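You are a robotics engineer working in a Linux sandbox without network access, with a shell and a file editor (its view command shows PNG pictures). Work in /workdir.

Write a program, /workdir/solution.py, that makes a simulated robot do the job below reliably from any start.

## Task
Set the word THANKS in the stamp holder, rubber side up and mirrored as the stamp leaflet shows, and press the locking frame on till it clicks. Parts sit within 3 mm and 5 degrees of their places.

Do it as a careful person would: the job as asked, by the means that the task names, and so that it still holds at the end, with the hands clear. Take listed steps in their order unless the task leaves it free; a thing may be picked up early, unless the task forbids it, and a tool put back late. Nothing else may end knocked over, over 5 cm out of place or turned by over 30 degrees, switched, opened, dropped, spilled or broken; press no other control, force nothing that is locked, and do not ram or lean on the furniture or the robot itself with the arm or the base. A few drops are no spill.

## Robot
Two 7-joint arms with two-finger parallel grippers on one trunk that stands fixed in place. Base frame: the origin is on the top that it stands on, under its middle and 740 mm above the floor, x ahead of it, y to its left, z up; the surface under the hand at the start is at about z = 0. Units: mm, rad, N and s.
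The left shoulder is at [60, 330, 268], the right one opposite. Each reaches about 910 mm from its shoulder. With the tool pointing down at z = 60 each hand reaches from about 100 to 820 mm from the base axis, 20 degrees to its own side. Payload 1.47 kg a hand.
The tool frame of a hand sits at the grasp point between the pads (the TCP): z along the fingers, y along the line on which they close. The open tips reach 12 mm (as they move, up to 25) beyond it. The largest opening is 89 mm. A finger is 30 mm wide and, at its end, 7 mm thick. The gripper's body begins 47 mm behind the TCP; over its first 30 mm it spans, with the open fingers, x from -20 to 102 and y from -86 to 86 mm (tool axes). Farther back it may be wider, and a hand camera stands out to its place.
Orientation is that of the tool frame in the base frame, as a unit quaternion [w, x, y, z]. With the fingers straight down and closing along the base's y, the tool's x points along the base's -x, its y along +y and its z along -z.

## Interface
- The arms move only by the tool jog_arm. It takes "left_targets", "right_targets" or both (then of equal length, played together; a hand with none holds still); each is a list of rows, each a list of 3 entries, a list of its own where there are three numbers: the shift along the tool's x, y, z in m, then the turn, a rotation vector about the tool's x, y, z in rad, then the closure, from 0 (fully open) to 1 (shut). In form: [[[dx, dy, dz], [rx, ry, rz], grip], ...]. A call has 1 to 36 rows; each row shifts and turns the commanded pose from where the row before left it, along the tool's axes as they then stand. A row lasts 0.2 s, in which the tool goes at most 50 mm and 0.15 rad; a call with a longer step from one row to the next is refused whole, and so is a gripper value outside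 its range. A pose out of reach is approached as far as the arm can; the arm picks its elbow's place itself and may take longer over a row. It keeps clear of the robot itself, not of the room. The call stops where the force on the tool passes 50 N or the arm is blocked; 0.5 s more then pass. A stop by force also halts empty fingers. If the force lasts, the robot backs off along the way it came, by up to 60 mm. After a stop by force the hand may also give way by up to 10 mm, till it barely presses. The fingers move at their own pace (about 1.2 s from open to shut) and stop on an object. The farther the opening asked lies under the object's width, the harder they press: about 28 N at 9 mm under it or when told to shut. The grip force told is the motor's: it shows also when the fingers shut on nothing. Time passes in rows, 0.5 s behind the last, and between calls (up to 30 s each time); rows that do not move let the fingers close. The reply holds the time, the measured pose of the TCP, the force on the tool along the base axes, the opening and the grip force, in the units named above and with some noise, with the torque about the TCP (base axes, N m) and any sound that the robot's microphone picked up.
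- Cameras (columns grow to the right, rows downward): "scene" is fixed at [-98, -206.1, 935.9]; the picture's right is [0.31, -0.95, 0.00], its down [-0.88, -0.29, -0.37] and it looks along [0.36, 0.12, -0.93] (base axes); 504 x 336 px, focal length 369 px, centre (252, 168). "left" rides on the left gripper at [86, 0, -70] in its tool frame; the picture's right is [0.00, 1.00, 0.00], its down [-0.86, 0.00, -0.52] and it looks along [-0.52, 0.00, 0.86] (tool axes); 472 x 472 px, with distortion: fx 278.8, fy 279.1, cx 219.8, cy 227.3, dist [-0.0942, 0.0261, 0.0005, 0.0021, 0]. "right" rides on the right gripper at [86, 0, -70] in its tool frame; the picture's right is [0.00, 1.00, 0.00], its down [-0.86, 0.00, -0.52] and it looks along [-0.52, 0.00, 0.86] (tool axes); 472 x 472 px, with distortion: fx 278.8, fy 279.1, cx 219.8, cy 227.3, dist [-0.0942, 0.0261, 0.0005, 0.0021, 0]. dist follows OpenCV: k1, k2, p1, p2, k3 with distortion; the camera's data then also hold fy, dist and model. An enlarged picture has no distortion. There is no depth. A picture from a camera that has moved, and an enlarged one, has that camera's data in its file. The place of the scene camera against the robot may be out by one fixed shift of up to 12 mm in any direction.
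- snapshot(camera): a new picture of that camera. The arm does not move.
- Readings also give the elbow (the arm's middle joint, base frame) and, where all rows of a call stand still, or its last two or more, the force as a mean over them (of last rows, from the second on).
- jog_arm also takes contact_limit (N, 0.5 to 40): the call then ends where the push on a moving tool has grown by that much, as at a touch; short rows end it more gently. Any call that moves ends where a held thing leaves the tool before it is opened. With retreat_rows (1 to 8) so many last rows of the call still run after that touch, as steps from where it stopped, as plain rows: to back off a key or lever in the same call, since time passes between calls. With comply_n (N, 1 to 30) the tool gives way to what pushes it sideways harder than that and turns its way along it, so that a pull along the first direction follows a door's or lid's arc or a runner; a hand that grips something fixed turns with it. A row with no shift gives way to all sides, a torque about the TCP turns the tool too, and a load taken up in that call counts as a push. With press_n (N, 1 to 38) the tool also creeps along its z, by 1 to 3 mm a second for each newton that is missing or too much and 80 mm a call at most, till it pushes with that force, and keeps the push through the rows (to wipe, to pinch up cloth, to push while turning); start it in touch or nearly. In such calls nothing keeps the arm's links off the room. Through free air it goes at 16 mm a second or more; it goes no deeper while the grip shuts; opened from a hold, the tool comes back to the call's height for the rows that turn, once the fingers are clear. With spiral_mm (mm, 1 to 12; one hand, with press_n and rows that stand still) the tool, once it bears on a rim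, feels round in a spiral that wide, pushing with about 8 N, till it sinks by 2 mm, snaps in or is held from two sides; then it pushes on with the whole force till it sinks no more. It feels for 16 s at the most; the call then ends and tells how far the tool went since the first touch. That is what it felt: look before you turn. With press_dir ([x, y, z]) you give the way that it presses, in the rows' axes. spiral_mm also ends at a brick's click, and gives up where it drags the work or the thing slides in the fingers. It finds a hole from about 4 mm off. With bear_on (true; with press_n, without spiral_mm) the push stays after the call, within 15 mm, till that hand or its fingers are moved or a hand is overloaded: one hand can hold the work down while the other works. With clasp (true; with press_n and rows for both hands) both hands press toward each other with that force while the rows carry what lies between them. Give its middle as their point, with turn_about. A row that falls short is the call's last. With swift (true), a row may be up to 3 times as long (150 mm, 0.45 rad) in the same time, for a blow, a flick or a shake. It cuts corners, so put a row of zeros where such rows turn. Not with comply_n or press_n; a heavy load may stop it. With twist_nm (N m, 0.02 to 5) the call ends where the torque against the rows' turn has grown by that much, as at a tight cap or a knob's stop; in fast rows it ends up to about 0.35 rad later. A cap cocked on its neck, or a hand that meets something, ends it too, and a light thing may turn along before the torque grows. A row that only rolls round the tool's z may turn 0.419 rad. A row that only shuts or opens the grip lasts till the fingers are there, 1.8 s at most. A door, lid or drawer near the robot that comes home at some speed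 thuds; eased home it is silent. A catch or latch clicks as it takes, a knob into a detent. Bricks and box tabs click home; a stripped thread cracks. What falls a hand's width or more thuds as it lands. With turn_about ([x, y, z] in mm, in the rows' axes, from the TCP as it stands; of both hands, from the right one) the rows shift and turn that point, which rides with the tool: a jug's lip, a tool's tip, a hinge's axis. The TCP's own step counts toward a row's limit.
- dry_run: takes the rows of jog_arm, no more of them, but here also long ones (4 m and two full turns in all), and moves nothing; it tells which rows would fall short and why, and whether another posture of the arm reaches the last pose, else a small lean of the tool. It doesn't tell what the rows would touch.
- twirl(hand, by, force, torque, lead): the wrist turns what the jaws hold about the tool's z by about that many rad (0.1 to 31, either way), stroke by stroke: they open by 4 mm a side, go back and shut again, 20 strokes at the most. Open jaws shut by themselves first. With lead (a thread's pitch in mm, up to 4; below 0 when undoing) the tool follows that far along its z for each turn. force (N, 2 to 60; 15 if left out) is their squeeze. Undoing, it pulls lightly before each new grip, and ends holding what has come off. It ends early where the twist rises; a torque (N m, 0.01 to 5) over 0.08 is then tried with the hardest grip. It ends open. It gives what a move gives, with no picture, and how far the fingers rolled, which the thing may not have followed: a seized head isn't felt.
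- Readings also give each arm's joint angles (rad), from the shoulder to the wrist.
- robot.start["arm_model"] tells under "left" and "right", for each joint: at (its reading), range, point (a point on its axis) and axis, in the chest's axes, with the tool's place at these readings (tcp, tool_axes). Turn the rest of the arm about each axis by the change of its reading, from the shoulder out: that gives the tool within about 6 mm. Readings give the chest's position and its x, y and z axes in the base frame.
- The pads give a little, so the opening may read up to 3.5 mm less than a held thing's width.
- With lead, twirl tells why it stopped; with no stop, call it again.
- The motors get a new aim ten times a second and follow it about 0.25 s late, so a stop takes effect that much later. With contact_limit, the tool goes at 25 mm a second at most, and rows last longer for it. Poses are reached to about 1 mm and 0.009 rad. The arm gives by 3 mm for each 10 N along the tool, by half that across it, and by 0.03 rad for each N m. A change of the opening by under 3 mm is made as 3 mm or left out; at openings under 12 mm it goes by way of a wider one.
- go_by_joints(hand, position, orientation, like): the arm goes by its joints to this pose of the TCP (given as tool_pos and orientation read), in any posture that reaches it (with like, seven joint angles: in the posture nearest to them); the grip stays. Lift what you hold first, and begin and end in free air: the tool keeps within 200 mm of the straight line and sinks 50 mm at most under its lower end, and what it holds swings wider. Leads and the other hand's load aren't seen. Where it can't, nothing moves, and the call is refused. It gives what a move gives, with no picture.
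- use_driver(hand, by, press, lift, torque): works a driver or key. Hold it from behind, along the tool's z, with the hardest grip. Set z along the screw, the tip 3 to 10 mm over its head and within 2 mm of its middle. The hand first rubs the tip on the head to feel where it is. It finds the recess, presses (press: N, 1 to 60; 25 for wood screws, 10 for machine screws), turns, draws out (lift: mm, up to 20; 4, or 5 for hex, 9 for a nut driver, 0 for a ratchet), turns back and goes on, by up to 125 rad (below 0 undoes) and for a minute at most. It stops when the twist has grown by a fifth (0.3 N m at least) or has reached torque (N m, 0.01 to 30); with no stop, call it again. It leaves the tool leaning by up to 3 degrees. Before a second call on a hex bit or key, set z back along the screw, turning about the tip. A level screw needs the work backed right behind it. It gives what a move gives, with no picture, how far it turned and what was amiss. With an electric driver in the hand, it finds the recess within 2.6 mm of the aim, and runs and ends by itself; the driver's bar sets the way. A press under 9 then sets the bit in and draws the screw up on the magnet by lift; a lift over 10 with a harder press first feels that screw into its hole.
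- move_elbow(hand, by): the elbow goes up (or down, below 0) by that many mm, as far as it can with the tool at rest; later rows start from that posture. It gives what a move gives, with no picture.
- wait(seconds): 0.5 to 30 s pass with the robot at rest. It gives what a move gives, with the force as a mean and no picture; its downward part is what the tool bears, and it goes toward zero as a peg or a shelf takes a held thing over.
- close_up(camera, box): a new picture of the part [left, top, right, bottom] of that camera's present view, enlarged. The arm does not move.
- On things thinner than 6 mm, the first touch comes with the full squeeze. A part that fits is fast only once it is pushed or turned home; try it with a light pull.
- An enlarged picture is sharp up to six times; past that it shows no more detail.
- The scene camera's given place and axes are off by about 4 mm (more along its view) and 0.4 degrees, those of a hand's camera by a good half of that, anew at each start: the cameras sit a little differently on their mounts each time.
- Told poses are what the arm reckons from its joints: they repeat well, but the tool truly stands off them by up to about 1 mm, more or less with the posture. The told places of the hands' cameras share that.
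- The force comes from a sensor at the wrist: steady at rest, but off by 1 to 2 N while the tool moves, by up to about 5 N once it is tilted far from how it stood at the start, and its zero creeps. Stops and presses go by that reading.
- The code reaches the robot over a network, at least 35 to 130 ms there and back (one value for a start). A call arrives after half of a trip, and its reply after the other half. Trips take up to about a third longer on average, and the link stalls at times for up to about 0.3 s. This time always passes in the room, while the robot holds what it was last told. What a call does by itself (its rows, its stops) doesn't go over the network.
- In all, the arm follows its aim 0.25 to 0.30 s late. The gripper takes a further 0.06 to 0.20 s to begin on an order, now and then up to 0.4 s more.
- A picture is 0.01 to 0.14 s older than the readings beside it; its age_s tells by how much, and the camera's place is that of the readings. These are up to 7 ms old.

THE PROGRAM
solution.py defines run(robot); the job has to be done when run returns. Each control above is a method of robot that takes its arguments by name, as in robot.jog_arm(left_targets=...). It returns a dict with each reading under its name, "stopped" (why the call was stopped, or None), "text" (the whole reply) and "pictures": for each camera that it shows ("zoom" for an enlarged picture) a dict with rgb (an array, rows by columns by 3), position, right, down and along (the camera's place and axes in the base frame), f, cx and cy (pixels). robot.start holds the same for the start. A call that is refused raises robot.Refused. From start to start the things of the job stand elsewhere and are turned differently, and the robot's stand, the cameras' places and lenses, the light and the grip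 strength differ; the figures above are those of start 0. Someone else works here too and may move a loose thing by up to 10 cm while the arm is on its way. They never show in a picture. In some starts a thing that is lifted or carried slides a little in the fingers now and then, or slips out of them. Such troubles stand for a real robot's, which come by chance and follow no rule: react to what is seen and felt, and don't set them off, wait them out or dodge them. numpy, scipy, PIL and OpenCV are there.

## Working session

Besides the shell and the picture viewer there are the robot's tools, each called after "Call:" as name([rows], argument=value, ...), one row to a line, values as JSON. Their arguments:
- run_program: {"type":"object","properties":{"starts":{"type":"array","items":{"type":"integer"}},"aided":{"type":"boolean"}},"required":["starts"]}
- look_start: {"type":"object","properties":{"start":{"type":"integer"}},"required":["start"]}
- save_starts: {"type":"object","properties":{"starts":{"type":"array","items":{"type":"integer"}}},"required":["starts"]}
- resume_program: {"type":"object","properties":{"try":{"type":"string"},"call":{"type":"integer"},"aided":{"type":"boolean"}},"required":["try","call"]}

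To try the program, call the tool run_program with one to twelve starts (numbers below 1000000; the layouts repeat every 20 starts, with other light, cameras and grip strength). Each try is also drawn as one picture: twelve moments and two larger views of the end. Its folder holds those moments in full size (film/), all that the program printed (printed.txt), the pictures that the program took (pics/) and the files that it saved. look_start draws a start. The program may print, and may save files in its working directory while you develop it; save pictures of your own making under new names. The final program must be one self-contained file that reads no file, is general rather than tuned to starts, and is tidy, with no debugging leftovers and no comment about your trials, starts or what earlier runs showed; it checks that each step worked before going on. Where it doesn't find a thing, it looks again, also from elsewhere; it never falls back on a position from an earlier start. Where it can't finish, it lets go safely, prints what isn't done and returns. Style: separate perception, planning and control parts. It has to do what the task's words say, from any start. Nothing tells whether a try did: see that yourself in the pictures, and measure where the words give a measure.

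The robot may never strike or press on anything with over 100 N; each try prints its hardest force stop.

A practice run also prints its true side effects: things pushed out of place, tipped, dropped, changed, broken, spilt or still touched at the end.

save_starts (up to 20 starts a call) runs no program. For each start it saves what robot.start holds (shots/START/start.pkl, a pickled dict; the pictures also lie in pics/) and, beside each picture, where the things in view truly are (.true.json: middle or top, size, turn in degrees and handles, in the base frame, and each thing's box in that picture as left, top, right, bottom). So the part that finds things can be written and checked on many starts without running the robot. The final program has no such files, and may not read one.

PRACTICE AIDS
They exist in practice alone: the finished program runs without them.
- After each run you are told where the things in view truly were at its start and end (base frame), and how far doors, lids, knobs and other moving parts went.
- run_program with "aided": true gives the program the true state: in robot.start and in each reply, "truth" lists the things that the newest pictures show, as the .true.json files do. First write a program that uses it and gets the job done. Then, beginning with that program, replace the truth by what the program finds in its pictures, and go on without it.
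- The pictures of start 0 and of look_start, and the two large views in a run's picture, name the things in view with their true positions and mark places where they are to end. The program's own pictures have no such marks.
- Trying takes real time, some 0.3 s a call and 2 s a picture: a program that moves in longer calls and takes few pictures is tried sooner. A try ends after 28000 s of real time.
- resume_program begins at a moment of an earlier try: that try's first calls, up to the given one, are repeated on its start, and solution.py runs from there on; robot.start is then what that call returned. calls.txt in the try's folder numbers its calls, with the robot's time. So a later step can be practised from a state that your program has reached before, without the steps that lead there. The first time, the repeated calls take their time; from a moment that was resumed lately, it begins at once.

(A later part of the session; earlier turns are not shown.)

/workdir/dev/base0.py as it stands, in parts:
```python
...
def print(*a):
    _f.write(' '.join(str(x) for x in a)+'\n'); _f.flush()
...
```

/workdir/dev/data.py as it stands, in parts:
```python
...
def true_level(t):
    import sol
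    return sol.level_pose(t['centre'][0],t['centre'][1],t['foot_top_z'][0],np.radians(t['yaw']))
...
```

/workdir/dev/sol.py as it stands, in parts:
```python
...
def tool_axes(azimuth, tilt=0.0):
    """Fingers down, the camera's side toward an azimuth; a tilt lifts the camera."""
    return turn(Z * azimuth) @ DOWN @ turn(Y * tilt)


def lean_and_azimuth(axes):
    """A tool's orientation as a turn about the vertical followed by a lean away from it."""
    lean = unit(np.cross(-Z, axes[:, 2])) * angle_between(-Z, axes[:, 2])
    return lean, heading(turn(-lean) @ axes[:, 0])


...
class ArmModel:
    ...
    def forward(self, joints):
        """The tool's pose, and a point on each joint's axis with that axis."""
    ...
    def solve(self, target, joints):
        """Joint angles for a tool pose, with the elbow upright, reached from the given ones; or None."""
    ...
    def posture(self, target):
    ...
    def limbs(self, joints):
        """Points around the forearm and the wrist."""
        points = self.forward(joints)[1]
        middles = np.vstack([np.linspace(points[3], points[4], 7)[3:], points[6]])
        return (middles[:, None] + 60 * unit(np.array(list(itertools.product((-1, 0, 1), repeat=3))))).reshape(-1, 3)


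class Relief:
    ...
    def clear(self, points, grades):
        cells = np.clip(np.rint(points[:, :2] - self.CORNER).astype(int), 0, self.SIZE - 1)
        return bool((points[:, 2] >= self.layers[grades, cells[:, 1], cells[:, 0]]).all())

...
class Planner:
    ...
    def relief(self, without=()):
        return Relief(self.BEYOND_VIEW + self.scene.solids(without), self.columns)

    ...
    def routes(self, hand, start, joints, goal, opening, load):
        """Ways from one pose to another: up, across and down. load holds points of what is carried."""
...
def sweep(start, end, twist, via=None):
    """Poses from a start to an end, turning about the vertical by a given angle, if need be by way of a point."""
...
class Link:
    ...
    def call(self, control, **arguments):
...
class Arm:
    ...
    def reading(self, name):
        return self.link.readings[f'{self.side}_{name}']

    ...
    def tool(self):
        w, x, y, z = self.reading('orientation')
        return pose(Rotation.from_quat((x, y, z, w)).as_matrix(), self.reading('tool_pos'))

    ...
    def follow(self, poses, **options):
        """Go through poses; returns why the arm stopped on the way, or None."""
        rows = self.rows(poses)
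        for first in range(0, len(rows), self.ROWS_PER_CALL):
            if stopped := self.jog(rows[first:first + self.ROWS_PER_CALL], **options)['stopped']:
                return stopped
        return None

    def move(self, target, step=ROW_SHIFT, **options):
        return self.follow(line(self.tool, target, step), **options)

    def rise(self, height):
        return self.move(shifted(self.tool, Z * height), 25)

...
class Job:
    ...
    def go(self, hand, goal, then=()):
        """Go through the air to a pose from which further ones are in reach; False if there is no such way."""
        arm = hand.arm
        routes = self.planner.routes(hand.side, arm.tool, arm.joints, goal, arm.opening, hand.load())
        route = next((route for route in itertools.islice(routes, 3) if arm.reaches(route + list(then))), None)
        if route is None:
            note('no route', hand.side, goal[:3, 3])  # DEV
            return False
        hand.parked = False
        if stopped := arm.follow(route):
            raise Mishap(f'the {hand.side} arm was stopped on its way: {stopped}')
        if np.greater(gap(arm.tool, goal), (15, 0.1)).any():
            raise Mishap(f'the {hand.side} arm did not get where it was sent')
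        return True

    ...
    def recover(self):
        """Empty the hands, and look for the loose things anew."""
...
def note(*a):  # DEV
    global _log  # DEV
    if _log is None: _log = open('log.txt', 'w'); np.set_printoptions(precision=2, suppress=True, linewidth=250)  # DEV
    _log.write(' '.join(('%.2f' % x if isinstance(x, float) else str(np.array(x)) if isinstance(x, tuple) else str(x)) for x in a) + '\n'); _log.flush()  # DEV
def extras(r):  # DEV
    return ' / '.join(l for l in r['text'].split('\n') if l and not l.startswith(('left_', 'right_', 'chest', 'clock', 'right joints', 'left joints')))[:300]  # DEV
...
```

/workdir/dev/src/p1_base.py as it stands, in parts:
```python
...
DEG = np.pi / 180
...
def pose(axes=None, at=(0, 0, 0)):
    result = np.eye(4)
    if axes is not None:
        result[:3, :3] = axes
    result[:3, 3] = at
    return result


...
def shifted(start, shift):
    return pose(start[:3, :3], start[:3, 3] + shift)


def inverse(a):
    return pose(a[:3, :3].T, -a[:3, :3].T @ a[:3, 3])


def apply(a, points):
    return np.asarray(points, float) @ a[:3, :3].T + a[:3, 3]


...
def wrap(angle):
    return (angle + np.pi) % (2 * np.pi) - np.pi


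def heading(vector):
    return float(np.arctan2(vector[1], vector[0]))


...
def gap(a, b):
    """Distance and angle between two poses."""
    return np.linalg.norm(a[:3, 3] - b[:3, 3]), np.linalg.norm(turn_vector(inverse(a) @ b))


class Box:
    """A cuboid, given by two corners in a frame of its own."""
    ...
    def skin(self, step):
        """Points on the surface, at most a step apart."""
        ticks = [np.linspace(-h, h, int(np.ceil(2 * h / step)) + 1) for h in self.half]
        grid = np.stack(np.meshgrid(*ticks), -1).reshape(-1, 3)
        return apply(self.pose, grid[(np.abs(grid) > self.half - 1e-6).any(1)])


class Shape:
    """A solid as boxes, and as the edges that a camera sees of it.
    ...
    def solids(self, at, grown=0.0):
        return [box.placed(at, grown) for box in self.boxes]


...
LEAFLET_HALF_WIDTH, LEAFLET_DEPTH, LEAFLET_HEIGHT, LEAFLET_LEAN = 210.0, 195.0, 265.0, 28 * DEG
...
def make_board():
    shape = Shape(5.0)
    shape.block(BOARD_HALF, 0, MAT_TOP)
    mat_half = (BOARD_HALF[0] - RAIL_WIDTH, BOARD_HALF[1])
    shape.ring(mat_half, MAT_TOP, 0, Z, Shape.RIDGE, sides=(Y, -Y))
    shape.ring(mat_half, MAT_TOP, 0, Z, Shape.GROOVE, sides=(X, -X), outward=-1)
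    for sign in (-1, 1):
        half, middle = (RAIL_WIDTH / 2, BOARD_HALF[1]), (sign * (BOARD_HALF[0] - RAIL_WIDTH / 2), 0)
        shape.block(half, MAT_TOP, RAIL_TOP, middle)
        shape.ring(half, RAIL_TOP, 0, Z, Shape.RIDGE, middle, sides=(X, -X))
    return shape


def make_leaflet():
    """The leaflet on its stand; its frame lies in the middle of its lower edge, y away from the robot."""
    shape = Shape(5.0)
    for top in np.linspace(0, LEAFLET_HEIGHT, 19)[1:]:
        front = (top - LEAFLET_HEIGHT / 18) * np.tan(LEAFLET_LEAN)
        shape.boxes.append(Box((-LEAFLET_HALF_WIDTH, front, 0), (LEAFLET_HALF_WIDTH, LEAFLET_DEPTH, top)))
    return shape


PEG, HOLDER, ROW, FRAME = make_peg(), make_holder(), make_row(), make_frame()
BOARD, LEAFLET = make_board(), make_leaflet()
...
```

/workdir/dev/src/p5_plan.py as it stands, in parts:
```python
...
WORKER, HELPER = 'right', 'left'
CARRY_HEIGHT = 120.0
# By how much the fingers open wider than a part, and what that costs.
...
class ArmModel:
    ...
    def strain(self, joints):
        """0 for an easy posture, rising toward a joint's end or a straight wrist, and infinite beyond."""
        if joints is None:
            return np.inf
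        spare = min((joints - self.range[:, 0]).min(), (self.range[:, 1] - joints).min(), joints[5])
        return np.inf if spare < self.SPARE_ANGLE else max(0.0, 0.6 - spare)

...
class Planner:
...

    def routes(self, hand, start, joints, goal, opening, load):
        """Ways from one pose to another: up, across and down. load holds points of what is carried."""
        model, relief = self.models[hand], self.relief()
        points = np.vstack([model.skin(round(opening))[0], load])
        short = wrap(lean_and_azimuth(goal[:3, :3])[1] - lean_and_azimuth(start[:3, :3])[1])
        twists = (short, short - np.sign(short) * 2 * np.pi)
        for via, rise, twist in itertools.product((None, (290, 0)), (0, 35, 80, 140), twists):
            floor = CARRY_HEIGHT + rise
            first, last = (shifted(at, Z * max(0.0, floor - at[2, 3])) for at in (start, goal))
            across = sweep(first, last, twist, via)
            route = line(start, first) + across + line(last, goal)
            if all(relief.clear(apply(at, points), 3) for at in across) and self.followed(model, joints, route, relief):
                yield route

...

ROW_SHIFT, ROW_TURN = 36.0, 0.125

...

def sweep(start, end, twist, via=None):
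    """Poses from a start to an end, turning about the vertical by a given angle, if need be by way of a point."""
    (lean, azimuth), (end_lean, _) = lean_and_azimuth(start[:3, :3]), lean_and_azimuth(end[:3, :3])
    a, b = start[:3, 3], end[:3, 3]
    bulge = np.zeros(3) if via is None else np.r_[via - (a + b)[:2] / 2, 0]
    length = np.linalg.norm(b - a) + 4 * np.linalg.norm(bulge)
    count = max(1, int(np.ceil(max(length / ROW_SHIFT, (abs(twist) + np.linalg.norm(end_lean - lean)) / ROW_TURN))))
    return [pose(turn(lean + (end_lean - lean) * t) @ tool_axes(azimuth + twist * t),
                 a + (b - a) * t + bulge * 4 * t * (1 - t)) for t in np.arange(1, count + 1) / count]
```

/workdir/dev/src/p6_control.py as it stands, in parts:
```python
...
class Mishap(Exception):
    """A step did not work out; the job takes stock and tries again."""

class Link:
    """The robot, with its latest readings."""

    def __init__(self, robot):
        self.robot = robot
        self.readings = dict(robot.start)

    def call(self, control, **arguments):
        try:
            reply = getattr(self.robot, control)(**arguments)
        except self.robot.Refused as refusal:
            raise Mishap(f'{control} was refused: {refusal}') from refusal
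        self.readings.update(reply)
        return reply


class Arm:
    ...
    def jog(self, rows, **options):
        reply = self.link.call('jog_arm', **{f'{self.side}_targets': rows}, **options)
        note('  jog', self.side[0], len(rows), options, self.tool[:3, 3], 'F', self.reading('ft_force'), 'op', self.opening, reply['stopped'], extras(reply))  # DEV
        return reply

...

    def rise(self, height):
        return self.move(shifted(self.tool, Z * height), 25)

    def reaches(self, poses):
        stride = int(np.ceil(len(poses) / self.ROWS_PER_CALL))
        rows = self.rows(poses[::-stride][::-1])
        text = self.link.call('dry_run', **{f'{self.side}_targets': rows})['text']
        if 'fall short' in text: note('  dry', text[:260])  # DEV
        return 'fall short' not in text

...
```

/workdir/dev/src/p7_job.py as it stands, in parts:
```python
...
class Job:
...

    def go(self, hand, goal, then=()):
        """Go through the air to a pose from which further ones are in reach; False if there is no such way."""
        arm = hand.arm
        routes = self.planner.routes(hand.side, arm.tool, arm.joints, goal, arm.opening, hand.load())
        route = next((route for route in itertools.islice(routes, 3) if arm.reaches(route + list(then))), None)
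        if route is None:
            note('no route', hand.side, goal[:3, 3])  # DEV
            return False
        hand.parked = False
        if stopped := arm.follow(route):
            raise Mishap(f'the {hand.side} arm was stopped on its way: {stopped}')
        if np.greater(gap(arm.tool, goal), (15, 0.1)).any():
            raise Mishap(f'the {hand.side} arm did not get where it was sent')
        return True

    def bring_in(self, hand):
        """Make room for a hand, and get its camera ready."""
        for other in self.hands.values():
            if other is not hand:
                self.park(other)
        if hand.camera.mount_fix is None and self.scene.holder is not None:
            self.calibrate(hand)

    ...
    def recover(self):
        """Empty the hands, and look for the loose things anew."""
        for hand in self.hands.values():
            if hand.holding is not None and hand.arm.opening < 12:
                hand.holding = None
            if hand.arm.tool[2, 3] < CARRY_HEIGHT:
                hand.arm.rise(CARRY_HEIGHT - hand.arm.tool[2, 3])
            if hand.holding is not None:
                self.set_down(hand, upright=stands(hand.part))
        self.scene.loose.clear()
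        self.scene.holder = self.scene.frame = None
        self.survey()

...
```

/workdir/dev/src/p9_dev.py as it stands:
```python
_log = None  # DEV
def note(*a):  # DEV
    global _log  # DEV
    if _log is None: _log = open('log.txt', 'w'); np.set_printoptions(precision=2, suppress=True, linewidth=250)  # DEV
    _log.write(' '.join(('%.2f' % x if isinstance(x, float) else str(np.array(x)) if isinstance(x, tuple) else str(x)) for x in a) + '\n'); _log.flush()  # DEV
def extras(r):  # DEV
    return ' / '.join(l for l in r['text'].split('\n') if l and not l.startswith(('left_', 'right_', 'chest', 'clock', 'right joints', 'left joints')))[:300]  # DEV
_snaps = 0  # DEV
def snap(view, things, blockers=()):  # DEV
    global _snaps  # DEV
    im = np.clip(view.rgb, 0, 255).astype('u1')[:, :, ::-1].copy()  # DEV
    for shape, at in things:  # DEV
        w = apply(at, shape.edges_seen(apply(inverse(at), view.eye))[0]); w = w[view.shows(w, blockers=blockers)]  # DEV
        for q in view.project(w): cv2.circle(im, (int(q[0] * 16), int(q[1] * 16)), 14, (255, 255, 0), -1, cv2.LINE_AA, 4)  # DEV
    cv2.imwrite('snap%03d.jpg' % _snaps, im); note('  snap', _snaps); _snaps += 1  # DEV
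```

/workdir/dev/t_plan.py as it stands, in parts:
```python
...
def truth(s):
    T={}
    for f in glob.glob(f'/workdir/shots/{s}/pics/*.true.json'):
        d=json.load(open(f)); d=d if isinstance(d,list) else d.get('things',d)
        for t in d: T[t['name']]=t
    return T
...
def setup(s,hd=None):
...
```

```bash
cd /workdir/dev; cat t_plan.py data.py lg.sh exp.sh build.sh; ls ../runs; ls ../runs/013_start6; ./lg.sh ../runs/013_start6 | head -40; tail -5 ../runs/013_start6/calls.txt
```

```text
import sys,time,json; sys.path.insert(0,'/workdir/dev')
from data import *; from sol import *
np.set_printoptions(precision=1,suppress=True,linewidth=200)
def truth(s):
    T={}
    for f in glob.glob(f'/workdir/shots/{s}/pics/*.true.json'):
        d=json.load(open(f)); d=d if isinstance(d,list) else d.get('things',d)
        for t in d: T[t['name']]=t
    return T
def toolof(st,h):
    q=st[h+'_orientation']; return pose(Rotation.from_quat([*q[1:],q[0]]).as_matrix(),st[h+'_tool_pos'])
def setup(s,hd=None):
    st=pickle.load(open(f'/workdir/shots/{s}/start.pkl','rb')); T=truth(s); sc=Scene()
    sc.board=true_level(T['stamp project board']); sc.leaflet=true_level(T['stamp leaflet'])@pose(at=(0,-96.5,0)); sc.holder=true_level(T['stamp holder']); sc.frame=true_level(T['locking frame'])
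    for L,n in NAMES.items():
        t=T.get(n+' letter peg')
        if t is None: continue
        if not t['tilt']: sc.loose[L]=true_level(t)
        else:
            rest=ON_SIDE if t['tilt']==90 else ON_SHOULDER
            top=np.radians(t['yaw'])+(np.pi if hd else 0)
            sc.loose[L]=resting(turn(Z*(top-heading(rest[:,2])))@rest,np.array(t['centre']),0)
    chest=pose(np.transpose(st['chest axes']),st['chest position'])
    M={h:ArmModel(st['arm_model'][h],chest,inverse(toolof(st,h))@View(st['pictures'][h]).told) for h in ('right','left')}
    return sc,Planner(sc,M),st
def show(g,peg):
    w=peg@g.tool; l,a=lean_and_azimuth(w[:3,:3]); tip=apply(g.tool,(0,0,25))
    return '%s az%.0f tilt%.0f tip%s w%.0f/%.0f'%(g.hand[0],a/DEG,np.degrees(np.arcsin(w[2,0])),tip.round().astype(int),g.width,g.opening)
if __name__=='__main__':
  for s in map(int,sys.argv[2:]):
    sc,P,st=setup(s,int(sys.argv[1])); print('start',s)
    for L in WORD:
        if L not in sc.loose: sc.seated.add(L); continue
        o=[]; t0=time.time()
        for k in range(4):
            peg=sc.loose[L]; g=next(P.grasps_for_pocket(L,peg),None)
            if g: o.append('IN '+show(g,peg)); break
            for up in (True,False):
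                g=next(P.grasps_for_moving(L,peg,up),None)
                if g: break
            if not g: o.append('FAIL'); break
            d=next(P.places(L,g,up)); o.append(('UP ' if up else 'LAY ')+show(g,peg)+' -> %s '%d[:3,3].round()+show(g,d).split(' tip')[0]); sc.loose[L]=d
        del sc.loose[L]; sc.seated.add(L)
        if len(o)>1 or 'FAIL' in o or 'tilt0' not in o[0].replace('-0','0') or s==0: print('  ',L,' | '.join(o),'%.1fs'%(time.time()-t0))
    g=next(P.grasps_for_frame(sc.frame),None)
    if g is None or abs(g.tool[0,3])>1: print('   frame',g and show(g,sc.frame))
import pickle,glob,json,cv2,numpy as np
def load_pic(f):
    d=json.load(open(f[:-4]+'.json')); d={k:(np.array(v) if isinstance(v,list) else v) for k,v in d.items()}
    d['rgb']=cv2.imread(f)[:,:,::-1].copy(); d['file']=f; return d
def load(run):
    idx=pickle.load(open(run+'/idx.pkl','rb')); fs=sorted(glob.glob(run+'/pics/*zoom.png')); assert len(fs)==len(idx)
    for e,f in zip(idx,fs): e['pic']=load_pic(f)
    return idx
RUNS=sorted(glob.glob('/workdir/runs/009_start*')+glob.glob('/workdir/runs/010_start*'),key=lambda s:int(s.split('start')[-1]))
def mont(ims,cols,size,out='/workdir/dev/a.png',labels=None):
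    o=[]
    for i,im in enumerate(ims):
        if im.ndim==2: im=np.dstack([im]*3)
        s=size/im.shape[1]; im=cv2.resize(im,None,fx=s,fy=s,interpolation=cv2.INTER_AREA if s<1 else cv2.INTER_CUBIC)[:,:size,::-1].copy()
        if labels: cv2.putText(im,str(labels[i]),(3,12),0,0.4,(255,255,255),1)
        o.append(im)
    hh=max(i.shape[0] for i in o); o=[np.pad(i,((0,hh-i.shape[0]),(0,size-i.shape[1]),(0,0))) for i in o]
    o+=[o[0]*0]*(-len(o)%cols)
    cv2.imwrite(out,np.vstack([np.hstack(o[i:i+cols]) for i in range(0,len(o),cols)]))
def overlay(view,shape,at,im=None,col=(255,0,0),blockers=(),up=2):
    import sol
    if im is None: im=cv2.resize(np.clip(view.rgb,0,255).astype('u1'),None,fx=up,fy=up,interpolation=cv2.INTER_CUBIC)
    p,*_=shape.edges_seen(sol.apply(sol.inverse(at),view.eye)); w=sol.apply(at,p); w=w[view.shows(w,blockers=blockers)]
    for q in (view.project(w)+.5)*up-.5: cv2.circle(im,(int(q[0]*16),int(q[1]*16)),int(12*up),col,-1,cv2.LINE_AA,4)
    return im
def true_level(t):
    import sol
    return sol.level_pose(t['centre'][0],t['centre'][1],t['foot_top_z'][0],np.radians(t['yaw']))
NAMES=dict(T='pink',H='yellow',A='green',N='blue',K='orange',S='purple')
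#!/bin/bash
# lg.sh RUNDIR [grep pattern]: compact log
grep -E "${2:-^[^ ]}" $1/log.txt | sed 's/  */ /g; s/\[ /[/g; s/ \]/]/g; s/\.\([] ]\)/\1/g; s/stopped in row \([0-9]*\) ([a-z]* hand): the force on the tool changed by as much as was asked.*/TOUCH\1/' | cut -c1-${3:-200}
#!/bin/bash
cd /workdir/dev; ./build.sh; cat $1 >> ../solution.py
#!/bin/bash
# build.sh: dev build -> sol.py and ../solution.py ; build.sh final: strip DEV lines
cd /workdir/dev; cat src/p*.py > sol.py
if [ "$1" = final ]; then grep -v '# DEV$' sol.py > ../solution.py; else cp sol.py ../solution.py; fi
002_start19
003_start7
004_start19
005_start19
006_start19
007_start19
008_start19
009_start0
009_start1
009_start2
009_start3
009_start4
009_start5
009_start6
009_start7
009_start8
009_start9
010_start19
011_start19
012_start19
013_start6
calls.txt
film
film.png
log.txt
pics
printed.txt
snap000.jpg
solution.py
found holder [312.8 -1.01 10] -90.24 0.99
found frame [399.13 -1.68 10] -88.22 0.93
calib [311.73 -1.12 10.3] 1.00
calib [309.73 -2.24 11.33] 1.00
calib [308.27 -0.72 11.26] 1.00
calib [309.51 1.33 10.89] 1.00
mount [-0.06 -1.01 0.57] [0.26 0.08 -0.03] [309.82 -0.66 10.06]
found frame [395.77 -1.15 10] -88.17 0.94
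survey {'T': array([222., -118., 28]), 'H': array([370., -145., 28]), 'A': array([292., -157., 28]), 'N': array([234., -13., 28]), 'K': array([253., 190., 28]), 'S': array([245., 57., 28])} [309.82 -0
hover T insert right tip [1.58 0 16.93] tool z [-0 -0.09 -1] [221.44 -118.62 10] [0.29 0] 0.92
held [1.62 0.35 -2.49] [-0.06 -1.41 0.18] 0.90 [0.18 0.04 0.24]
no route right [309.34 -60.38 104.62]
MISHAP the pocket is out of reach
no route right [311.97 143.71 90.62]
no route right [311.95 144.4 90.62]
no route right [309.27 145.85 90.62]
no route right [308.68 145.49 90.62]
no route right [308.25 144.95 90.62]
no route right [308.03 144.29 90.62]
no route right [308.05 143.6 90.62]
no route right [308.3 142.96 90.62]
no route right [308.76 142.44 90.62]
no route right [309.37 142.11 90.62]
no route right [310.06 142.01 90.62]
no route right [310.73 142.15 90.62]
MISHAP no free place is in reach
no route right [311.32 142.51 90.62]
no route right [311.75 143.05 90.62]
no route right [177.37 82.11 80.62]
no route right [176.76 82.44 80.62]
no route right [178.06 82.01 80.62]
no route right [176.3 82.96 80.62]
no route right [178.73 82.15 80.62]
no route right [176.05 83.6 80.62]
no route right [309.94 145.99 90.62]
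no route right [176.25 144.95 80.62]
no route right [176.03 144.29 80.62]
no route right [176.05 143.6 80.62]
MISHAP no free place is in reach
no route right [176.3 142.96 80.62]
56 60.7 s jog_arm
57 61.9 s jog_arm
58 62.9 s wait
59 63.0 s close_up
60 66.3 s jog_arm
```

```bash
cd /workdir/dev; grep -n "jog" ../runs/013_start6/log.txt | tail -8 | cut -c1-260; cat ../runs/013_start6/calls.txt | tail -12
```

```text
18:  jog r 5 {} [303.8 -56.5 390.6] F [0.1, 0.3, -0.1] op 88.70 None 
21:  jog r 1 {} [303.7 -56.4 390.1] F [0.1, 0.2, -0.2] op 31.90 None 
22:  jog r 17 {} [ 221.8 -118.6  106.8] F [0.1, 0.3, 0.2] op 31.90 None 
24:  jog r 1 {} [ 220.6 -118.1   86.2] F [-0.1, 0.4, 0.0] op 31.90 None 
25:  jog r 7 {'contact_limit': 5} [ 222.3 -117.7   53. ] F [0.1, 0.3, 0.4] op 31.90 None 
26:  jog r 1 {} [ 222.2 -117.8   53. ] F [0.3, 0.2, 0.1] op 18.10 None 
27:  jog r 3 {} [ 221.9 -117.8  107.8] F [0.1, 0.3, 0.1] op 18.10 None 
32:  jog r 1 {} [ 222.7 -117.5  120.6] F [0.3, 0.4, 0.1] op 18.10 None 
49 50.8 s jog_arm
50 51.1 s dry_run
51 55.1 s jog_arm
52 56.1 s wait
53 56.1 s close_up
54 57.3 s jog_arm
55 59.3 s jog_arm
56 60.7 s jog_arm
57 61.9 s jog_arm
58 62.9 s wait
59 63.0 s close_up
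60 66.3 s jog_arm
```

View /workdir/runs/013_start6/film.png

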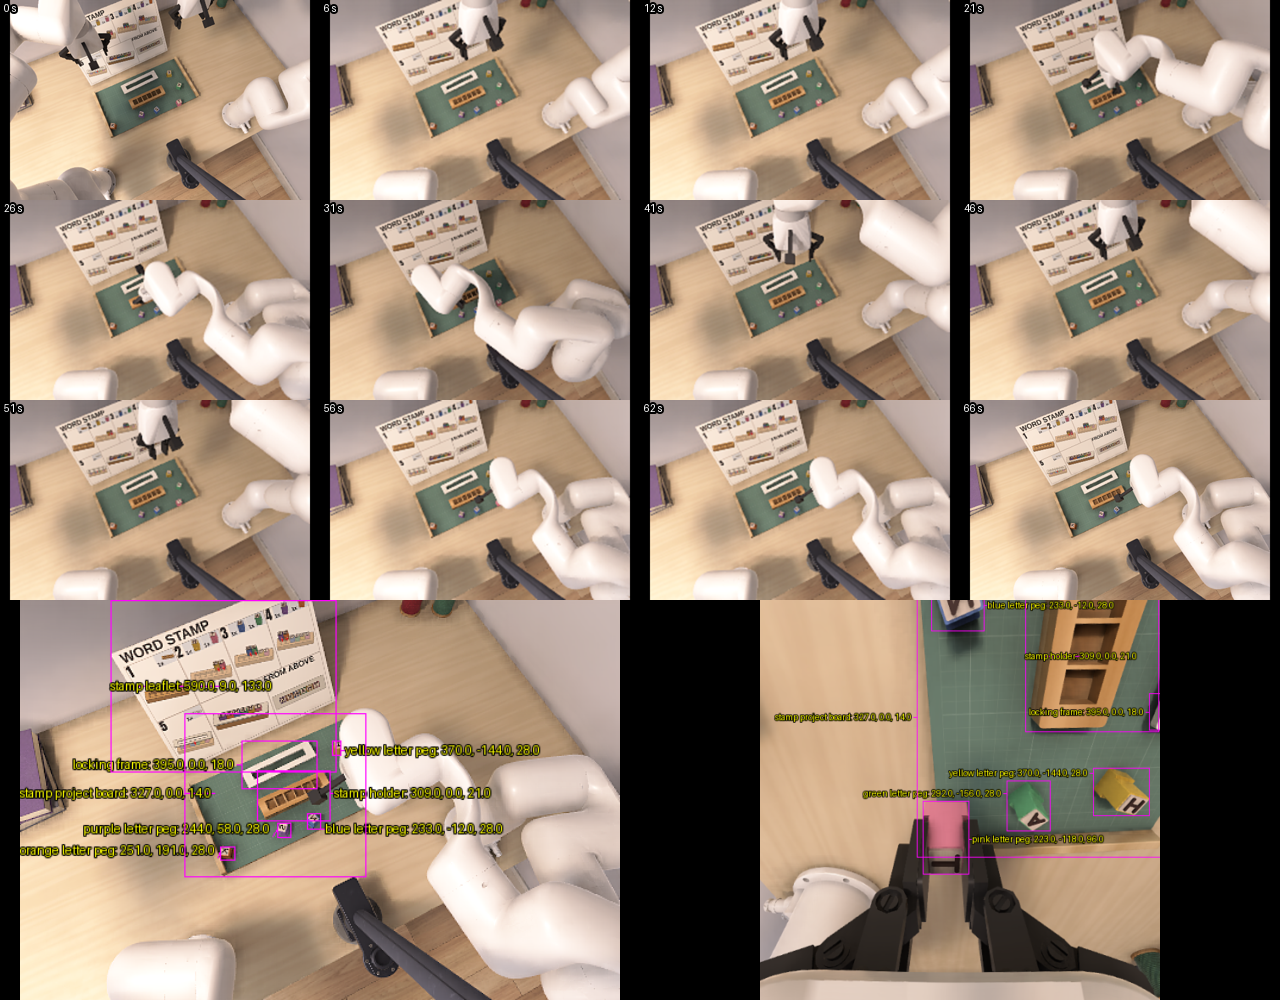

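```bash
cd /workdir/dev; sed -i "s#+glob.glob('/workdir/runs/010_start\*')##" data.py; cat > t_route.py <<'E'
from t_plan import *
sc,P,st=setup(6)
m=P.models['right']
start=pose(tool_axes(87*DEG,-5*DEG),(221.9,-117.8,107.8)); goal=pose(tool_axes(90*DEG,-5*DEG),(309.34,-60.38,104.62))
peg=sc.loose.pop('T')
j=m.posture(start); print(j)
pit=inverse(shifted(start,-Z*55))@peg
load=np.vstack([b.skin(8) for b in PEG.solids(pit)])
print(next(P.routes('right',start,j,goal,18.1,load),None) is not None)
rel=P.relief()
print(rel.clear(m.limbs(j),0), m.forward(j)[1])
for dq in (-0.6,-0.3,0.3,0.6):
    jj=j.copy(); jj[2]=dq
    print(m.solve(start,jj))
E
timeout 100 python t_route.py; sed -n 22,34p ../runs/013_start6/log.txt | cut -c1-200
```

```text
[ 1.  -0.5 -0.   2.8 -0.1  0.8 -0.5]
True
True [[  60.2 -329.8  268. ]
 [  60.2 -329.8  268. ]
 [ -15.6 -435.9  530.3]
 [  11.7 -397.7  553.8]
 [ 181.8 -159.8  359.3]
 [ 181.8 -159.8  359.3]
 [ 222.6 -104.8  257. ]]
[ 1.  -0.5 -0.   2.8 -0.1  0.8 -0.5]
[ 1.  -0.5 -0.   2.8 -0.1  0.8 -0.5]
[ 0.9 -0.5  0.   2.8 -0.1  0.8 -0.5]
[ 0.9 -0.5  0.   2.8 -0.1  0.8 -0.5]
  jog r 17 {} [ 221.8 -118.6  106.8] F [0.1, 0.3, 0.2] op 31.90 None 
hover T insert right tip [ 1.58  0.   16.93] tool z [-0.   -0.09 -1.  ] [ 221.44 -118.62   10.  ] [0.29 0.  ] 0.92
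  jog r 1 {} [ 220.6 -118.1   86.2] F [-0.1, 0.4, 0.0] op 31.90 None 
  jog r 7 {'contact_limit': 5} [ 222.3 -117.7   53. ] F [0.1, 0.3, 0.4] op 31.90 None 
  jog r 1 {} [ 222.2 -117.8   53. ] F [0.3, 0.2, 0.1] op 18.10 None 
  jog r 3 {} [ 221.9 -117.8  107.8] F [0.1, 0.3, 0.1] op 18.10 None 
  snap 0
held [ 1.62  0.35 -2.49] [-0.06 -1.41  0.18] 0.90 [0.18 0.04 0.24]
no route right [309.34 -60.38 104.62]
MISHAP the pocket is out of reach
  jog r 1 {} [ 222.7 -117.5  120.6] F [0.3, 0.4, 0.1] op 18.10 None 
no route right [311.97 143.71  90.62]
no route right [311.95 144.4   90.62]
```

```bash
cd /workdir/dev; python - <<'E'
import re
p='src/p7_job.py'; s=open(p).read()
s=s.replace("""            note('no route', hand.side, goal[:3, 3])  # DEV
""","""            note('no route', hand.side, goal[:3, 3], arm.joints); dump('route', vars(self.scene), hand.side, arm.tool, arm.joints, goal, arm.opening, hand.load())  # DEV
""")
open(p,'w').write(s)
open('src/p9_dev.py','a').write("""_dumps = 0  # DEV
def dump(name, *things):  # DEV
    global _dumps  # DEV
    import pickle  # DEV
    if _dumps < 12: pickle.dump(things, open('%s%02d.pkl' % (name, _dumps), 'wb'))  # DEV
    _dumps += 1  # DEV
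""")
E
./build.sh; grep -n "^def \|^class " sol.py | awk '{print $2}' | sed 's/[(:].*//' | sort | uniq -d
```

```text
(no output)
```

Call:
run_program(starts=[6], aided=true)

```text
start 6: the program ran to its end; ended at 66 s after 60 calls; force stops 0; side effects: ws peg t is still touched; picture: runs/014_start6/film.png
truly, at the start (base frame, mm): pink letter peg middle [221.0, -118.0, 28.0], turned -93.0 degrees; yellow letter peg middle [370.0, -144.0, 28.0], turned 161.0 degrees; green letter peg middle [292.0, -156.0, 28.0], turned 135.0 degrees; blue letter peg middle [233.0, -12.0, 28.0], turned 19.0 degrees; orange letter peg middle [251.0, 191.0, 28.0], turned -32.0 degrees; purple letter peg middle [244.0, 58.0, 28.0], turned 138.0 degrees; locking frame middle [395.0, 0.0, 18.0], turned -88.0 degrees; stamp leaflet middle [590.0, 9.0, 133.0], turned -88.0 degrees; stamp holder middle [309.0, 0.0, 21.0], turned -90.0 degrees; stamp project board middle [327.0, 0.0, 14.0], turned -90.0 degrees
truly, at the end (base frame, mm): pink letter peg middle [223.0, -118.0, 96.0], turned -93.0 degrees; yellow letter peg middle [370.0, -144.0, 28.0], turned 161.0 degrees; green letter peg middle [292.0, -156.0, 28.0], turned 135.0 degrees; blue letter peg middle [233.0, -12.0, 28.0], turned 19.0 degrees; orange letter peg middle [251.0, 191.0, 28.0], turned -32.0 degrees; purple letter peg middle [244.0, 58.0, 28.0], turned 138.0 degrees; locking frame middle [395.0, 0.0, 18.0], turned -88.0 degrees; stamp holder middle [309.0, 0.0, 21.0], turned -90.0 degrees; stamp project board middle [327.0, 0.0, 14.0], turned -90.0 degrees; stamp leaflet middle [590.0, 9.0, 133.0], turned -88.0 degrees
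the pocket is out of reach
no free place is in reach
no free place is in reach
no free place is in reach
no free place is in reach
```

```bash
cd /workdir/dev; cat > t_route.py <<'E'
from t_plan import *
sc,P,st=setup(6)
v,side,start,j,goal,op,load=pickle.load(open('../runs/014_start6/route00.pkl','rb'))
print(sc.leaflet[:3,3],v['leaflet'][:3,3],sc.board[:3,3],v['board'][:3,3])
vars(sc).update(v)
m=P.models['right']; print(j)
print(next(P.routes('right',start,j,goal,op,load),None) is not None)
rel=P.relief()
print(rel.clear(m.limbs(j),0), m.solve(start,j))
pts=np.vstack([m.skin(round(op))[0],load]); print(rel.clear(apply(shifted(start,Z*100),pts),3), load.min(0),load.max(0))
E
timeout 100 python t_route.py
```

```text
[493.6   5.6   0. ] [496.   70.8  -0. ] [327.   0.   0.] [328.  -0.  -0.]
[ 2.8  1.3 -1.9  2.7  1.1  1.5 -1.4]
False
True None
True [ -7.4 -11.8   3.4] [14.5 12.3 39.7]
```

```bash
cd /workdir/dev; python - <<'E'
from t_plan import *
sc,P,st=setup(6)
np.set_printoptions(precision=2,suppress=True,linewidth=200)
print(P.models['right'].range.T)
idx=pickle.load(open('/workdir/runs/009_start6/idx.pkl','rb'))
print(idx[0].keys())
E
sed -i "s/note('  jog', self.side\[0\], len(rows), options, self.tool\[:3, 3\],/note('  jog', self.side[0], len(rows), options, self.tool[:3, 3], 'q', self.joints,/" src/p6_control.py; grep -n "note('  jog" src/p6_control.py; ls ../runs/014_start6/pics | head -5; cat ../runs/014_start6/calls.txt | head -5; cat ../runs/014_start6/pics/*zoom.json | head -c 600
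```

```text
[[-3.05 -2.02 -3.05 -0.05 -3.05 -1.66 -3.05]
 [ 3.05  2.06  3.05  3.16  3.05  3.11  3.05]]
dict_keys(['tag', 'hand', 'pose', 'box', 'truth', 'opening'])
64:        note('  jog', self.side[0], len(rows), options, self.tool[:3, 3], 'q', self.joints, 'F', self.reading('ft_force'), 'op', self.opening, reply['stopped'], extras(reply))  # DEV
000_left.json
000_left.png
000_right.json
000_right.png
000_scene.json
1 0.4 s dry_run
2 3.6 s jog_arm
3 4.4 s jog_arm
4 4.5 s dry_run
5 6.3 s jog_arm
{"position": [239.3, -70.3, 479.9], "right": [-0.0342, 0.993, 0.1132], "down": [0.9616, 0.0018, 0.2746], "along": [0.2725, 0.1183, -0.9549], "f": 254.7, "cx": 221.5, "cy": 227.4, "age_s": 0.018}{"position": [239.3, -70.2, 479.9], "right": [-0.0342, 0.993, 0.1131], "down": [0.9616, 0.0019, 0.2747], "along": [0.2726, 0.1182, -0.9548], "f": 1011.0, "cx": 209.7, "cy": 362.8, "age_s": 0.046}{"position": [239.3, -70.2, 479.8], "right": [-0.0342, 0.993, 0.1131], "down": [0.9616, 0.0019, 0.2747], "along": [0.2726, 0.1182, -0.9548], "f": 1067.3, "cx": 216.0, "cy": 182.6, "age_s": 0.047}{"position": [36
```

```bash
cd /workdir/dev; cat > e1.py <<'E'


def run(robot):
    job = Job(robot)
    job.recover()
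    h = job.worker; arm = h.arm
    def st(tag, r=None): note(tag, arm.tool[:3,3], 'q', arm.joints, 'elbow', np.array(arm.reading('elbow')), 'planar', h.model.posture(arm.tool), arm.link.readings['clock'], extras(r) if r else '')
    st('surveyed')
    goal = pose(tool_axes(87*DEG,-5*DEG),(221.9,-117.8,137.8))
    for p in np.array_split(np.array(sweep(arm.tool, goal, wrap(87*DEG-lean_and_azimuth(arm.tool[:3,:3])[1]))), 5):
        arm.follow(list(p)); st('step')
    r = arm.link.call('move_elbow', hand='right', by=200); st('elbow', r)
    arm.rise(10); st('rise')
    arm.move(shifted(arm.tool, (80,60,0))); st('move')
    def gbj(goal):
        x,y,z,w = Rotation.from_matrix(goal[:3,:3]).as_quat()
        try:
            r = arm.link.call('go_by_joints', hand='right', position=goal[:3,3].tolist(), orientation=[w,x,y,z], like=h.model.posture(goal).tolist()); st('gbj', r)
        except Mishap as m: note(m)
    gbj(goal)
    arm.rise(10); st('rise')
    arm.move(shifted(arm.tool, (80,60,0))); st('move')
    arm.move(shifted(arm.tool, (0,160,0))); st('move')
    arm.move(shifted(arm.tool, (-80,-220,0))); st('move')
    arm.move(shifted(arm.tool, (0,0,150))); st('move')
    arm.move(shifted(arm.tool, (0,0,-150))); st('move')
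    gbj(pose(tool_axes(-60*DEG,0),(300,150,150)))
    gbj(pose(tool_axes(180*DEG,0),(300,-150,150)))
E
./exp.sh e1.py
```

```text
(no output)
```

Call:
run_program(starts=[6], aided=true)

```text
start 6: the program ran to its end; ended at 80 s after 65 calls; force stops 0; side effects: none; picture: runs/015_start6/film.png
truly, at the start (base frame, mm): pink letter peg middle [221.0, -118.0, 28.0], turned -93.0 degrees; yellow letter peg middle [370.0, -144.0, 28.0], turned 161.0 degrees; green letter peg middle [292.0, -156.0, 28.0], turned 135.0 degrees; blue letter peg middle [233.0, -12.0, 28.0], turned 19.0 degrees; orange letter peg middle [251.0, 191.0, 28.0], turned -32.0 degrees; purple letter peg middle [244.0, 58.0, 28.0], turned 138.0 degrees; locking frame middle [395.0, 0.0, 18.0], turned -88.0 degrees; stamp leaflet middle [590.0, 9.0, 133.0], turned -88.0 degrees; stamp holder middle [309.0, 0.0, 21.0], turned -90.0 degrees; stamp project board middle [327.0, 0.0, 14.0], turned -90.0 degrees
truly, at the end (base frame, mm): pink letter peg middle [221.0, -118.0, 28.0], turned -93.0 degrees; yellow letter peg middle [370.0, -144.0, 28.0], turned 161.0 degrees; green letter peg middle [292.0, -156.0, 28.0], turned 135.0 degrees; blue letter peg middle [233.0, -12.0, 28.0], turned 19.0 degrees; orange letter peg middle [251.0, 191.0, 28.0], turned -32.0 degrees; purple letter peg middle [244.0, 58.0, 28.0], turned 138.0 degrees; locking frame middle [395.0, 0.0, 18.0], turned -88.0 degrees; stamp holder middle [309.0, 0.0, 21.0], turned -90.0 degrees; stamp project board middle [327.0, 0.0, 14.0], turned -90.0 degrees; stamp leaflet middle [590.0, 9.0, 133.0], turned -88.0 degrees
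```

```bash
cd /workdir/dev; ./lg.sh ../runs/015_start6 . 230 | grep -v "^calib\|^found" | sed 's/F \[.*op [0-9.]* None//' | awk '/surveyed/{f=1} !(f && /jog/)'
```

```text
 jog l 13 {} [269.4 499.6 330.1] q [0.41 -1.01 -0.62 2.31 -0.52 1.72 -1.6]  
 jog r 1 {} [402.7 -227.8 324.7] q [1.34 -0.65 -0.77 2.14 -0.43 1.5 -2.43]  
 jog r 6 {} [302.8 -56.5 390.5] q [1.59 -0.37 -0.72 1.85 0.04 1.67 -2.28]  
 jog r 1 {} [303 -57.1 390.1] q [1.59 -0.37 -0.72 1.85 0.04 1.66 -2.28]  
 jog r 8 {} [398.6 -4 127] q [1.28 0.62 -0.85 1.71 0.68 1.58 -2.87]  
 jog r 17 {} [314.2 -24.4 162.4] q [2.67 0.55 -1.88 2.37 0.62 1.04 -1.22]  
 jog r 14 {} [267.1 -7.7 147.2] q [2.79 1.06 -1.85 2.49 1.01 1.15 0.17]  
 jog r 15 {} [299.9 53.8 142.2] q [2.32 0.96 -1.54 1.98 0.75 1.37 1.84]  
mount [-0.01 -1.05 0.7] [0.26 0.05 -0.03] [309.67 -0.69 9.88]
 jog r 1 {} [300.4 53.6 142.2] q [2.32 0.96 -1.54 1.99 0.75 1.37 1.84]  
 jog r 36 {} [302.6 -43.7 360.1] q [2.68 0.47 -2.23 1.88 0.52 1.76 -2.23]  
 jog r 5 {} [302.3 -57.1 390.6] q [2.72 0.42 -2.32 1.81 0.51 1.84 -2.78]  
survey {'T': array([222., -118., 28]), 'H': array([370., -145., 28]), 'A': array([292., -157., 28]), 'N': array([234., -13., 28]), 'K': array([253., 190., 28]), 'S': array([245., 57., 28])} [309.67 -0.69 10]
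surveyed [302.2 -57.1 390.4] q [2.72 0.42 -2.32 1.81 0.51 1.84 -2.78] elbow [-4.1 -259 550.1] planar [0.67 -0.25 -0 1.84 0.25 1.71 -2.5] 42.70 
step [283.7 -71.3 330.1] q [2.7 0.65 -2.31 2.07 0.58 1.74 -2.52] elbow [-57.9 -232 522.9] planar [0.73 -0.37 -0 2.11 0.19 1.53 -2.1] 49.80 
step [264.6 -85.6 272.3] q [2.69 0.89 -2.27 2.29 0.68 1.67 -2.23] elbow [-107 -202.9 478.9] planar [0.79 -0.47 -0 2.35 0.11 1.36 -1.63] 51.20 
step [250.2 -97.2 226.9] q [2.71 1.04 -2.21 2.44 0.75 1.62 -2] elbow [-136 -191.9 443.9] planar [0.84 -0.52 -0 2.51 0.06 1.23 -1.29] 52.40 
step [236.1 -106.6 182] q [2.74 1.2 -2.13 2.58 0.87 1.58 -1.74] elbow [-165.2 -187.1 399.9] planar [0.9 -0.54 -0 2.66 0.01 1.09 -0.92] 53.60 
step [222.5 -117.8 137.8] q [2.81 1.34 -2.01 2.69 0.99 1.56 -1.45] elbow [-190.2 -193.1 356] planar [0.95 -0.53 -0 2.79 -0.06 0.96 -0.53] 54.80 
elbow [222.1 -117.8 138.1] q [3.06 0.96 -2.14 2.74 0.74 1.24 -1.22] elbow [-159 -267 460.1] planar [0.95 -0.54 -0 2.79 -0.06 0.96 -0.54] 56.00 right hand out of reach, approached as far as the arm can: row 1
rise [221.9 -118.2 148.5] q [3.04 0.99 -2.16 2.72 0.73 1.28 -1.23] elbow [-163.8 -264 452.9] planar [0.95 -0.56 -0 2.78 -0.06 1 -0.54] 56.80 
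move [302.4 -57.8 147.9] q [2.6 0.79 -1.85 2.42 0.74 1.19 -1.26] elbow [-82.9 -185 485.1] planar [0.87 -0.18 -0 2.47 -0.06 0.93 -0.61] 58.00 
gbj [221.9 -118.1 137.4] q [0.97 -0.54 -0.02 2.79 -0.07 0.96 -0.53] elbow [1 -416 546.9] planar [0.95 -0.54 -0 2.8 -0.05 0.96 -0.53] 61.00 
rise [222.1 -118 148] q [0.97 -0.56 -0.02 2.78 -0.06 1 -0.53] elbow [-2.1 -422 544.1] planar [0.95 -0.56 -0 2.78 -0.05 1 -0.54] 61.80 
move [302.6 -57.4 147.8] q [0.93 -0.18 -0.06 2.47 -0.07 0.93 -0.6] elbow [61 -332.9 566.1] planar [0.87 -0.18 -0 2.47 -0.06 0.93 -0.61] 63.00 
move [301.8 103 148.6] q [1.01 0.23 0.07 1.97 -0.06 1.02 -0.41] elbow [120.1 -228.1 541.1] planar [1.08 0.23 -0 1.98 -0.04 1.02 -0.42] 64.60 
move [221.6 -117.8 146.9] q [0.98 -0.56 -0.02 2.78 -0.07 0.99 -0.53] elbow [-0.9 -423 544.1] planar [0.95 -0.56 -0 2.78 -0.05 0.99 -0.54] 66.60 
move [220.9 -117.6 297.9] q [0.96 -0.68 -0 2.41 -0.04 1.48 -0.55] elbow [-21 -447.1 529.8] planar [0.96 -0.68 -0 2.41 -0.05 1.48 -0.55] 68.20 
move [221.2 -118.2 147.9] q [0.97 -0.56 -0.02 2.77 -0.06 1 -0.53] elbow [-2 -421.8 543.9] planar [0.95 -0.56 -0 2.78 -0.05 1 -0.54] 69.80 
gbj [300.1 150.4 149.4] q [1.07 0.3 0.04 1.89 -0.02 0.95 2.16] elbow [123.9 -208 532.1] planar [1.11 0.3 -0 1.89 0 0.95 2.15] 73.60 
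gbj [300.3 -149.9 150.4] q [0.67 -0.49 -0.03 2.74 -0.01 0.89 -2.49] elbow [-11.1 -387.9 551] planar [0.64 -0.49 -0 2.74 0.01 0.89 -2.5] 79.60 
```

```bash
cd /workdir/dev
python - <<'E'
from t_plan import *
for s in range(20):
    T=truth(s); b=true_level(T['stamp project board']); l=true_level(T['stamp leaflet'])
    r=inverse(b)@l
    ly=[(n[0],np.round(t['centre'][:2]).tolist()) for n,t in T.items() if 'peg' in n and t['tilt']]
    print(s,b[:2,3],round(heading(b[:3,0])/DEG),'leaflet rel',r[:2,3],round(heading(r[:3,0])/DEG),'holder',true_level(T['stamp holder'])[:2,3],round(T['stamp holder']['yaw']),'frame',true_level(T['locking frame'])[:2,3],ly, [n for n in T if 'peg' not in n and 'stamp' not in n and 'frame' not in n])
E
```

```text
0 [227.   0.] -90 leaflet rel [-55. 252.] 2 holder [209.   0.] -90 frame [295.   0.] [] ['red twine spool']
1 [327. 100.] -90 leaflet rel [108. 237.] -1 holder [309. 100.] -90 frame [395. 100.] [] ['purple scrapbook album', 'grey scrapbook album']
2 [327.   0.] -90 leaflet rel [ 59. 240.] -1 holder [309.   0.] -90 frame [395.   0.] [('g', [174.0, -141.0]), ('o', [177.0, -7.0])] []
3 [327.   0.] -90 leaflet rel [ -1. 240.] 0 holder [309.   0.] -90 frame [395.   0.] [('p', [177.0, 207.0])] []
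4 [327.   0.] -90 leaflet rel [ 75. 259.] 9 holder [309.   0.] -90 frame [410. -66.] [] []
5 [327. -50.] -90 leaflet rel [-38. 253.] 4 holder [309. -50.] -90 frame [395. -50.] [] []
6 [327.   0.] -90 leaflet rel [ -9. 263.] 2 holder [309.   0.] -90 frame [395.   0.] [] []
7 [227.   0.] -90 leaflet rel [ 46. 262.] 3 holder [209.   0.] -90 frame [305. -29.] [('g', [70.0, 63.0]), ('o', [65.0, -51.0])] ['purple scrapbook album', 'grey scrapbook album']
8 [327. -50.] -90 leaflet rel [  3. 240.] -2 holder [309. -50.] -90 frame [383. -40.] [('b', [170.0, -85.0]), ('o', [168.0, -158.0])] []
9 [227.   0.] -90 leaflet rel [ 91. 255.] -2 holder [209.   0.] -90 frame [295.   0.] [('b', [58.0, -98.0])] []
10 [327. -50.] -90 leaflet rel [ 62. 252.] 4 holder [309. -50.] -90 frame [395. -50.] [] []
11 [227.  50.] -90 leaflet rel [ 16. 248.] 3 holder [209.  50.] -90 frame [295.  50.] [('g', [73.0, 144.0]), ('o', [60.0, 102.0])] ['purple scrapbook album', 'grey scrapbook album']
12 [327.  50.] -90 leaflet rel [-101.  247.] 4 holder [309.  50.] -90 frame [388.   8.] [] []
13 [327.  50.] -90 leaflet rel [-22. 258.] -6 holder [309.  50.] -90 frame [395.  50.] [('g', [165.0, -38.0]), ('p', [184.0, 168.0])] []
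14 [227.  50.] -90 leaflet rel [-10. 247.] 2 holder [209.  50.] -90 frame [295.  50.] [('p', [88.0, 233.0]), ('p', [78.0, -50.0])] []
15 [ 327. -100.] -90 leaflet rel [-82. 253.] 6 holder [ 309. -100.] -90 frame [ 395. -100.] [('b', [167.0, -211.0])] []
16 [327. -50.] -90 leaflet rel [-72. 263.] 0 holder [309. -50.] -90 frame [395. -50.] [] ['purple scrapbook album']
17 [327.  50.] -90 leaflet rel [ 76. 242.] 2 holder [309.  50.] -90 frame [395.  50.] [('p', [168.0, -129.0])] ['purple scrapbook album', 'grey scrapbook album']
18 [327.   0.] -90 leaflet rel [-42. 261.] 6 holder [309.   0.] -90 frame [401.  12.] [('g', [169.0, 106.0])] []
19 [327.   0.] -90 leaflet rel [-31. 257.] 5 holder [309.   0.] -90 frame [395.   0.] [] []
```

```bash
cd /workdir/dev; python - <<'E'
p='src/p5_plan.py'; s=open(p).read()
a=s.index("    def routes(self"); b=s.index("ROW_SHIFT, ROW_TURN")
s=s[:a]+'''    def swing_is_free(self, hand, start, end, opening, load):
        """Whether an arm can go straight by its joints from one posture to another with these points in its hand."""
        model, relief = self.models[hand], self.relief()
        points = np.vstack([model.skin(round(opening))[0], load])
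        return all(relief.clear(apply(model.forward(joints)[0], points), -1) and relief.clear(model.limbs(joints), 0)
                   for joints in np.linspace(start, end, 2 + int(np.abs(end - start).max() / 0.04)))


'''+s[b:]
a=s.index("\n\ndef sweep(")
s=s[:a]+'''

def lifted_to(at, height):
    return shifted(at, Z * max(0.0, height - at[2, 3]))
'''
s=s.replace("CARRY_HEIGHT = 120.0","CARRY_HEIGHTS = (125.0, 160.0, 210.0, 280.0, 360.0)")
open(p,'w').write(s)

p='src/p6_control.py'; s=open(p).read()
s=s.replace('''    def reaches(self, poses):''','''    def swing(self, target, joints):
        """Go by the joints to a pose, in the posture nearest to the given one; False if the robot declines."""
        x, y, z, w = Rotation.from_matrix(target[:3, :3]).as_quat().tolist()
        try:
            reply = self.link.call('go_by_joints', hand=self.side, position=target[:3, 3].tolist(),
                                   orientation=[w, x, y, z], like=joints.tolist())
        except Refusal as refusal:
            note('  declined', refusal)  # DEV
            return False
        note('  swing', self.side[0], self.tool[:3, 3], 'q', self.joints, self.joints - joints, reply['stopped'], extras(reply))  # DEV
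        if reply['stopped']:
            raise Mishap(f'the {self.side} arm was stopped on its way: {reply["stopped"]}')
        return True

    def reaches(self, poses):''')
s=s.replace('''class Link:''','''class Refusal(Mishap):
    """The robot would not carry out a call."""


class Link:''').replace("raise Mishap(f'{control} was refused","raise Refusal(f'{control} was refused")
open(p,'w').write(s)

p='src/p7_job.py'; s=open(p).read()
a=s.index("    def go(self"); b=s.index("    def bring_in")
s=s[:a]+'''    def go(self, hand, goal, then=()):
        """Go up, across and down to a pose from which further ones are in reach; False if there is no such way."""
        arm, model = hand.arm, hand.model
        if np.isinf(model.strain(model.posture(goal))):
            return False
        for height in CARRY_HEIGHTS:
            over = lifted_to(goal, height)
            joints = model.posture(over)
            if np.isinf(model.strain(joints)):
                continue
            arm.travel(lifted_to(arm.tool, height))
            if self.planner.swing_is_free(hand.side, arm.joints, joints, arm.opening, hand.load()) and arm.swing(over, joints):
                hand.parked = False
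                if not arm.reaches([goal, *then]):
                    return False
                arm.travel(goal)
                return True
        note('no route', hand.side, goal[:3, 3], arm.joints); dump('route', vars(self.scene), hand.side, arm.tool, arm.joints, goal, arm.opening, hand.load())  # DEV
        return False

'''+s[b:]
s=s.replace("CARRY_HEIGHT ","CARRY_HEIGHTS[0] ").replace("CARRY_HEIGHT:","CARRY_HEIGHTS[0]:")
open(p,'w').write(s)
p='src/p6_control.py'; s=open(p).read()
s=s.replace('''    def rise(self, height):''','''    def travel(self, target):
        """Move through free air, unless the tool is as good as there."""
        if np.greater(gap(self.tool, target), (3, 1.5 * DEG)).any() and (stopped := self.move(target)):
            raise Mishap(f'the {self.side} arm was stopped on its way: {stopped}')

    def rise(self, height):''')
open(p,'w').write(s)
p='src/p1_base.py'; s=open(p).read()
s=s.replace('''    shape = Shape(5.0)
    for top in np.linspace(0, LEAFLET''','''    shape = Shape(5.0)
    half = LEAFLET_HALF_WIDTH + 80  # its ends are found only roughly
    for top in np.linspace(0, LEAFLET''').replace("Box((-LEAFLET_HALF_WIDTH, front, 0), (LEAFLET_HALF_WIDTH, LEAFLET_DEPTH, top))","Box((-half, front, 0), (half, LEAFLET_DEPTH, top))")
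open(p,'w').write(s)
E
./build.sh; python -c "import sol"
```

```text
(no output)
```

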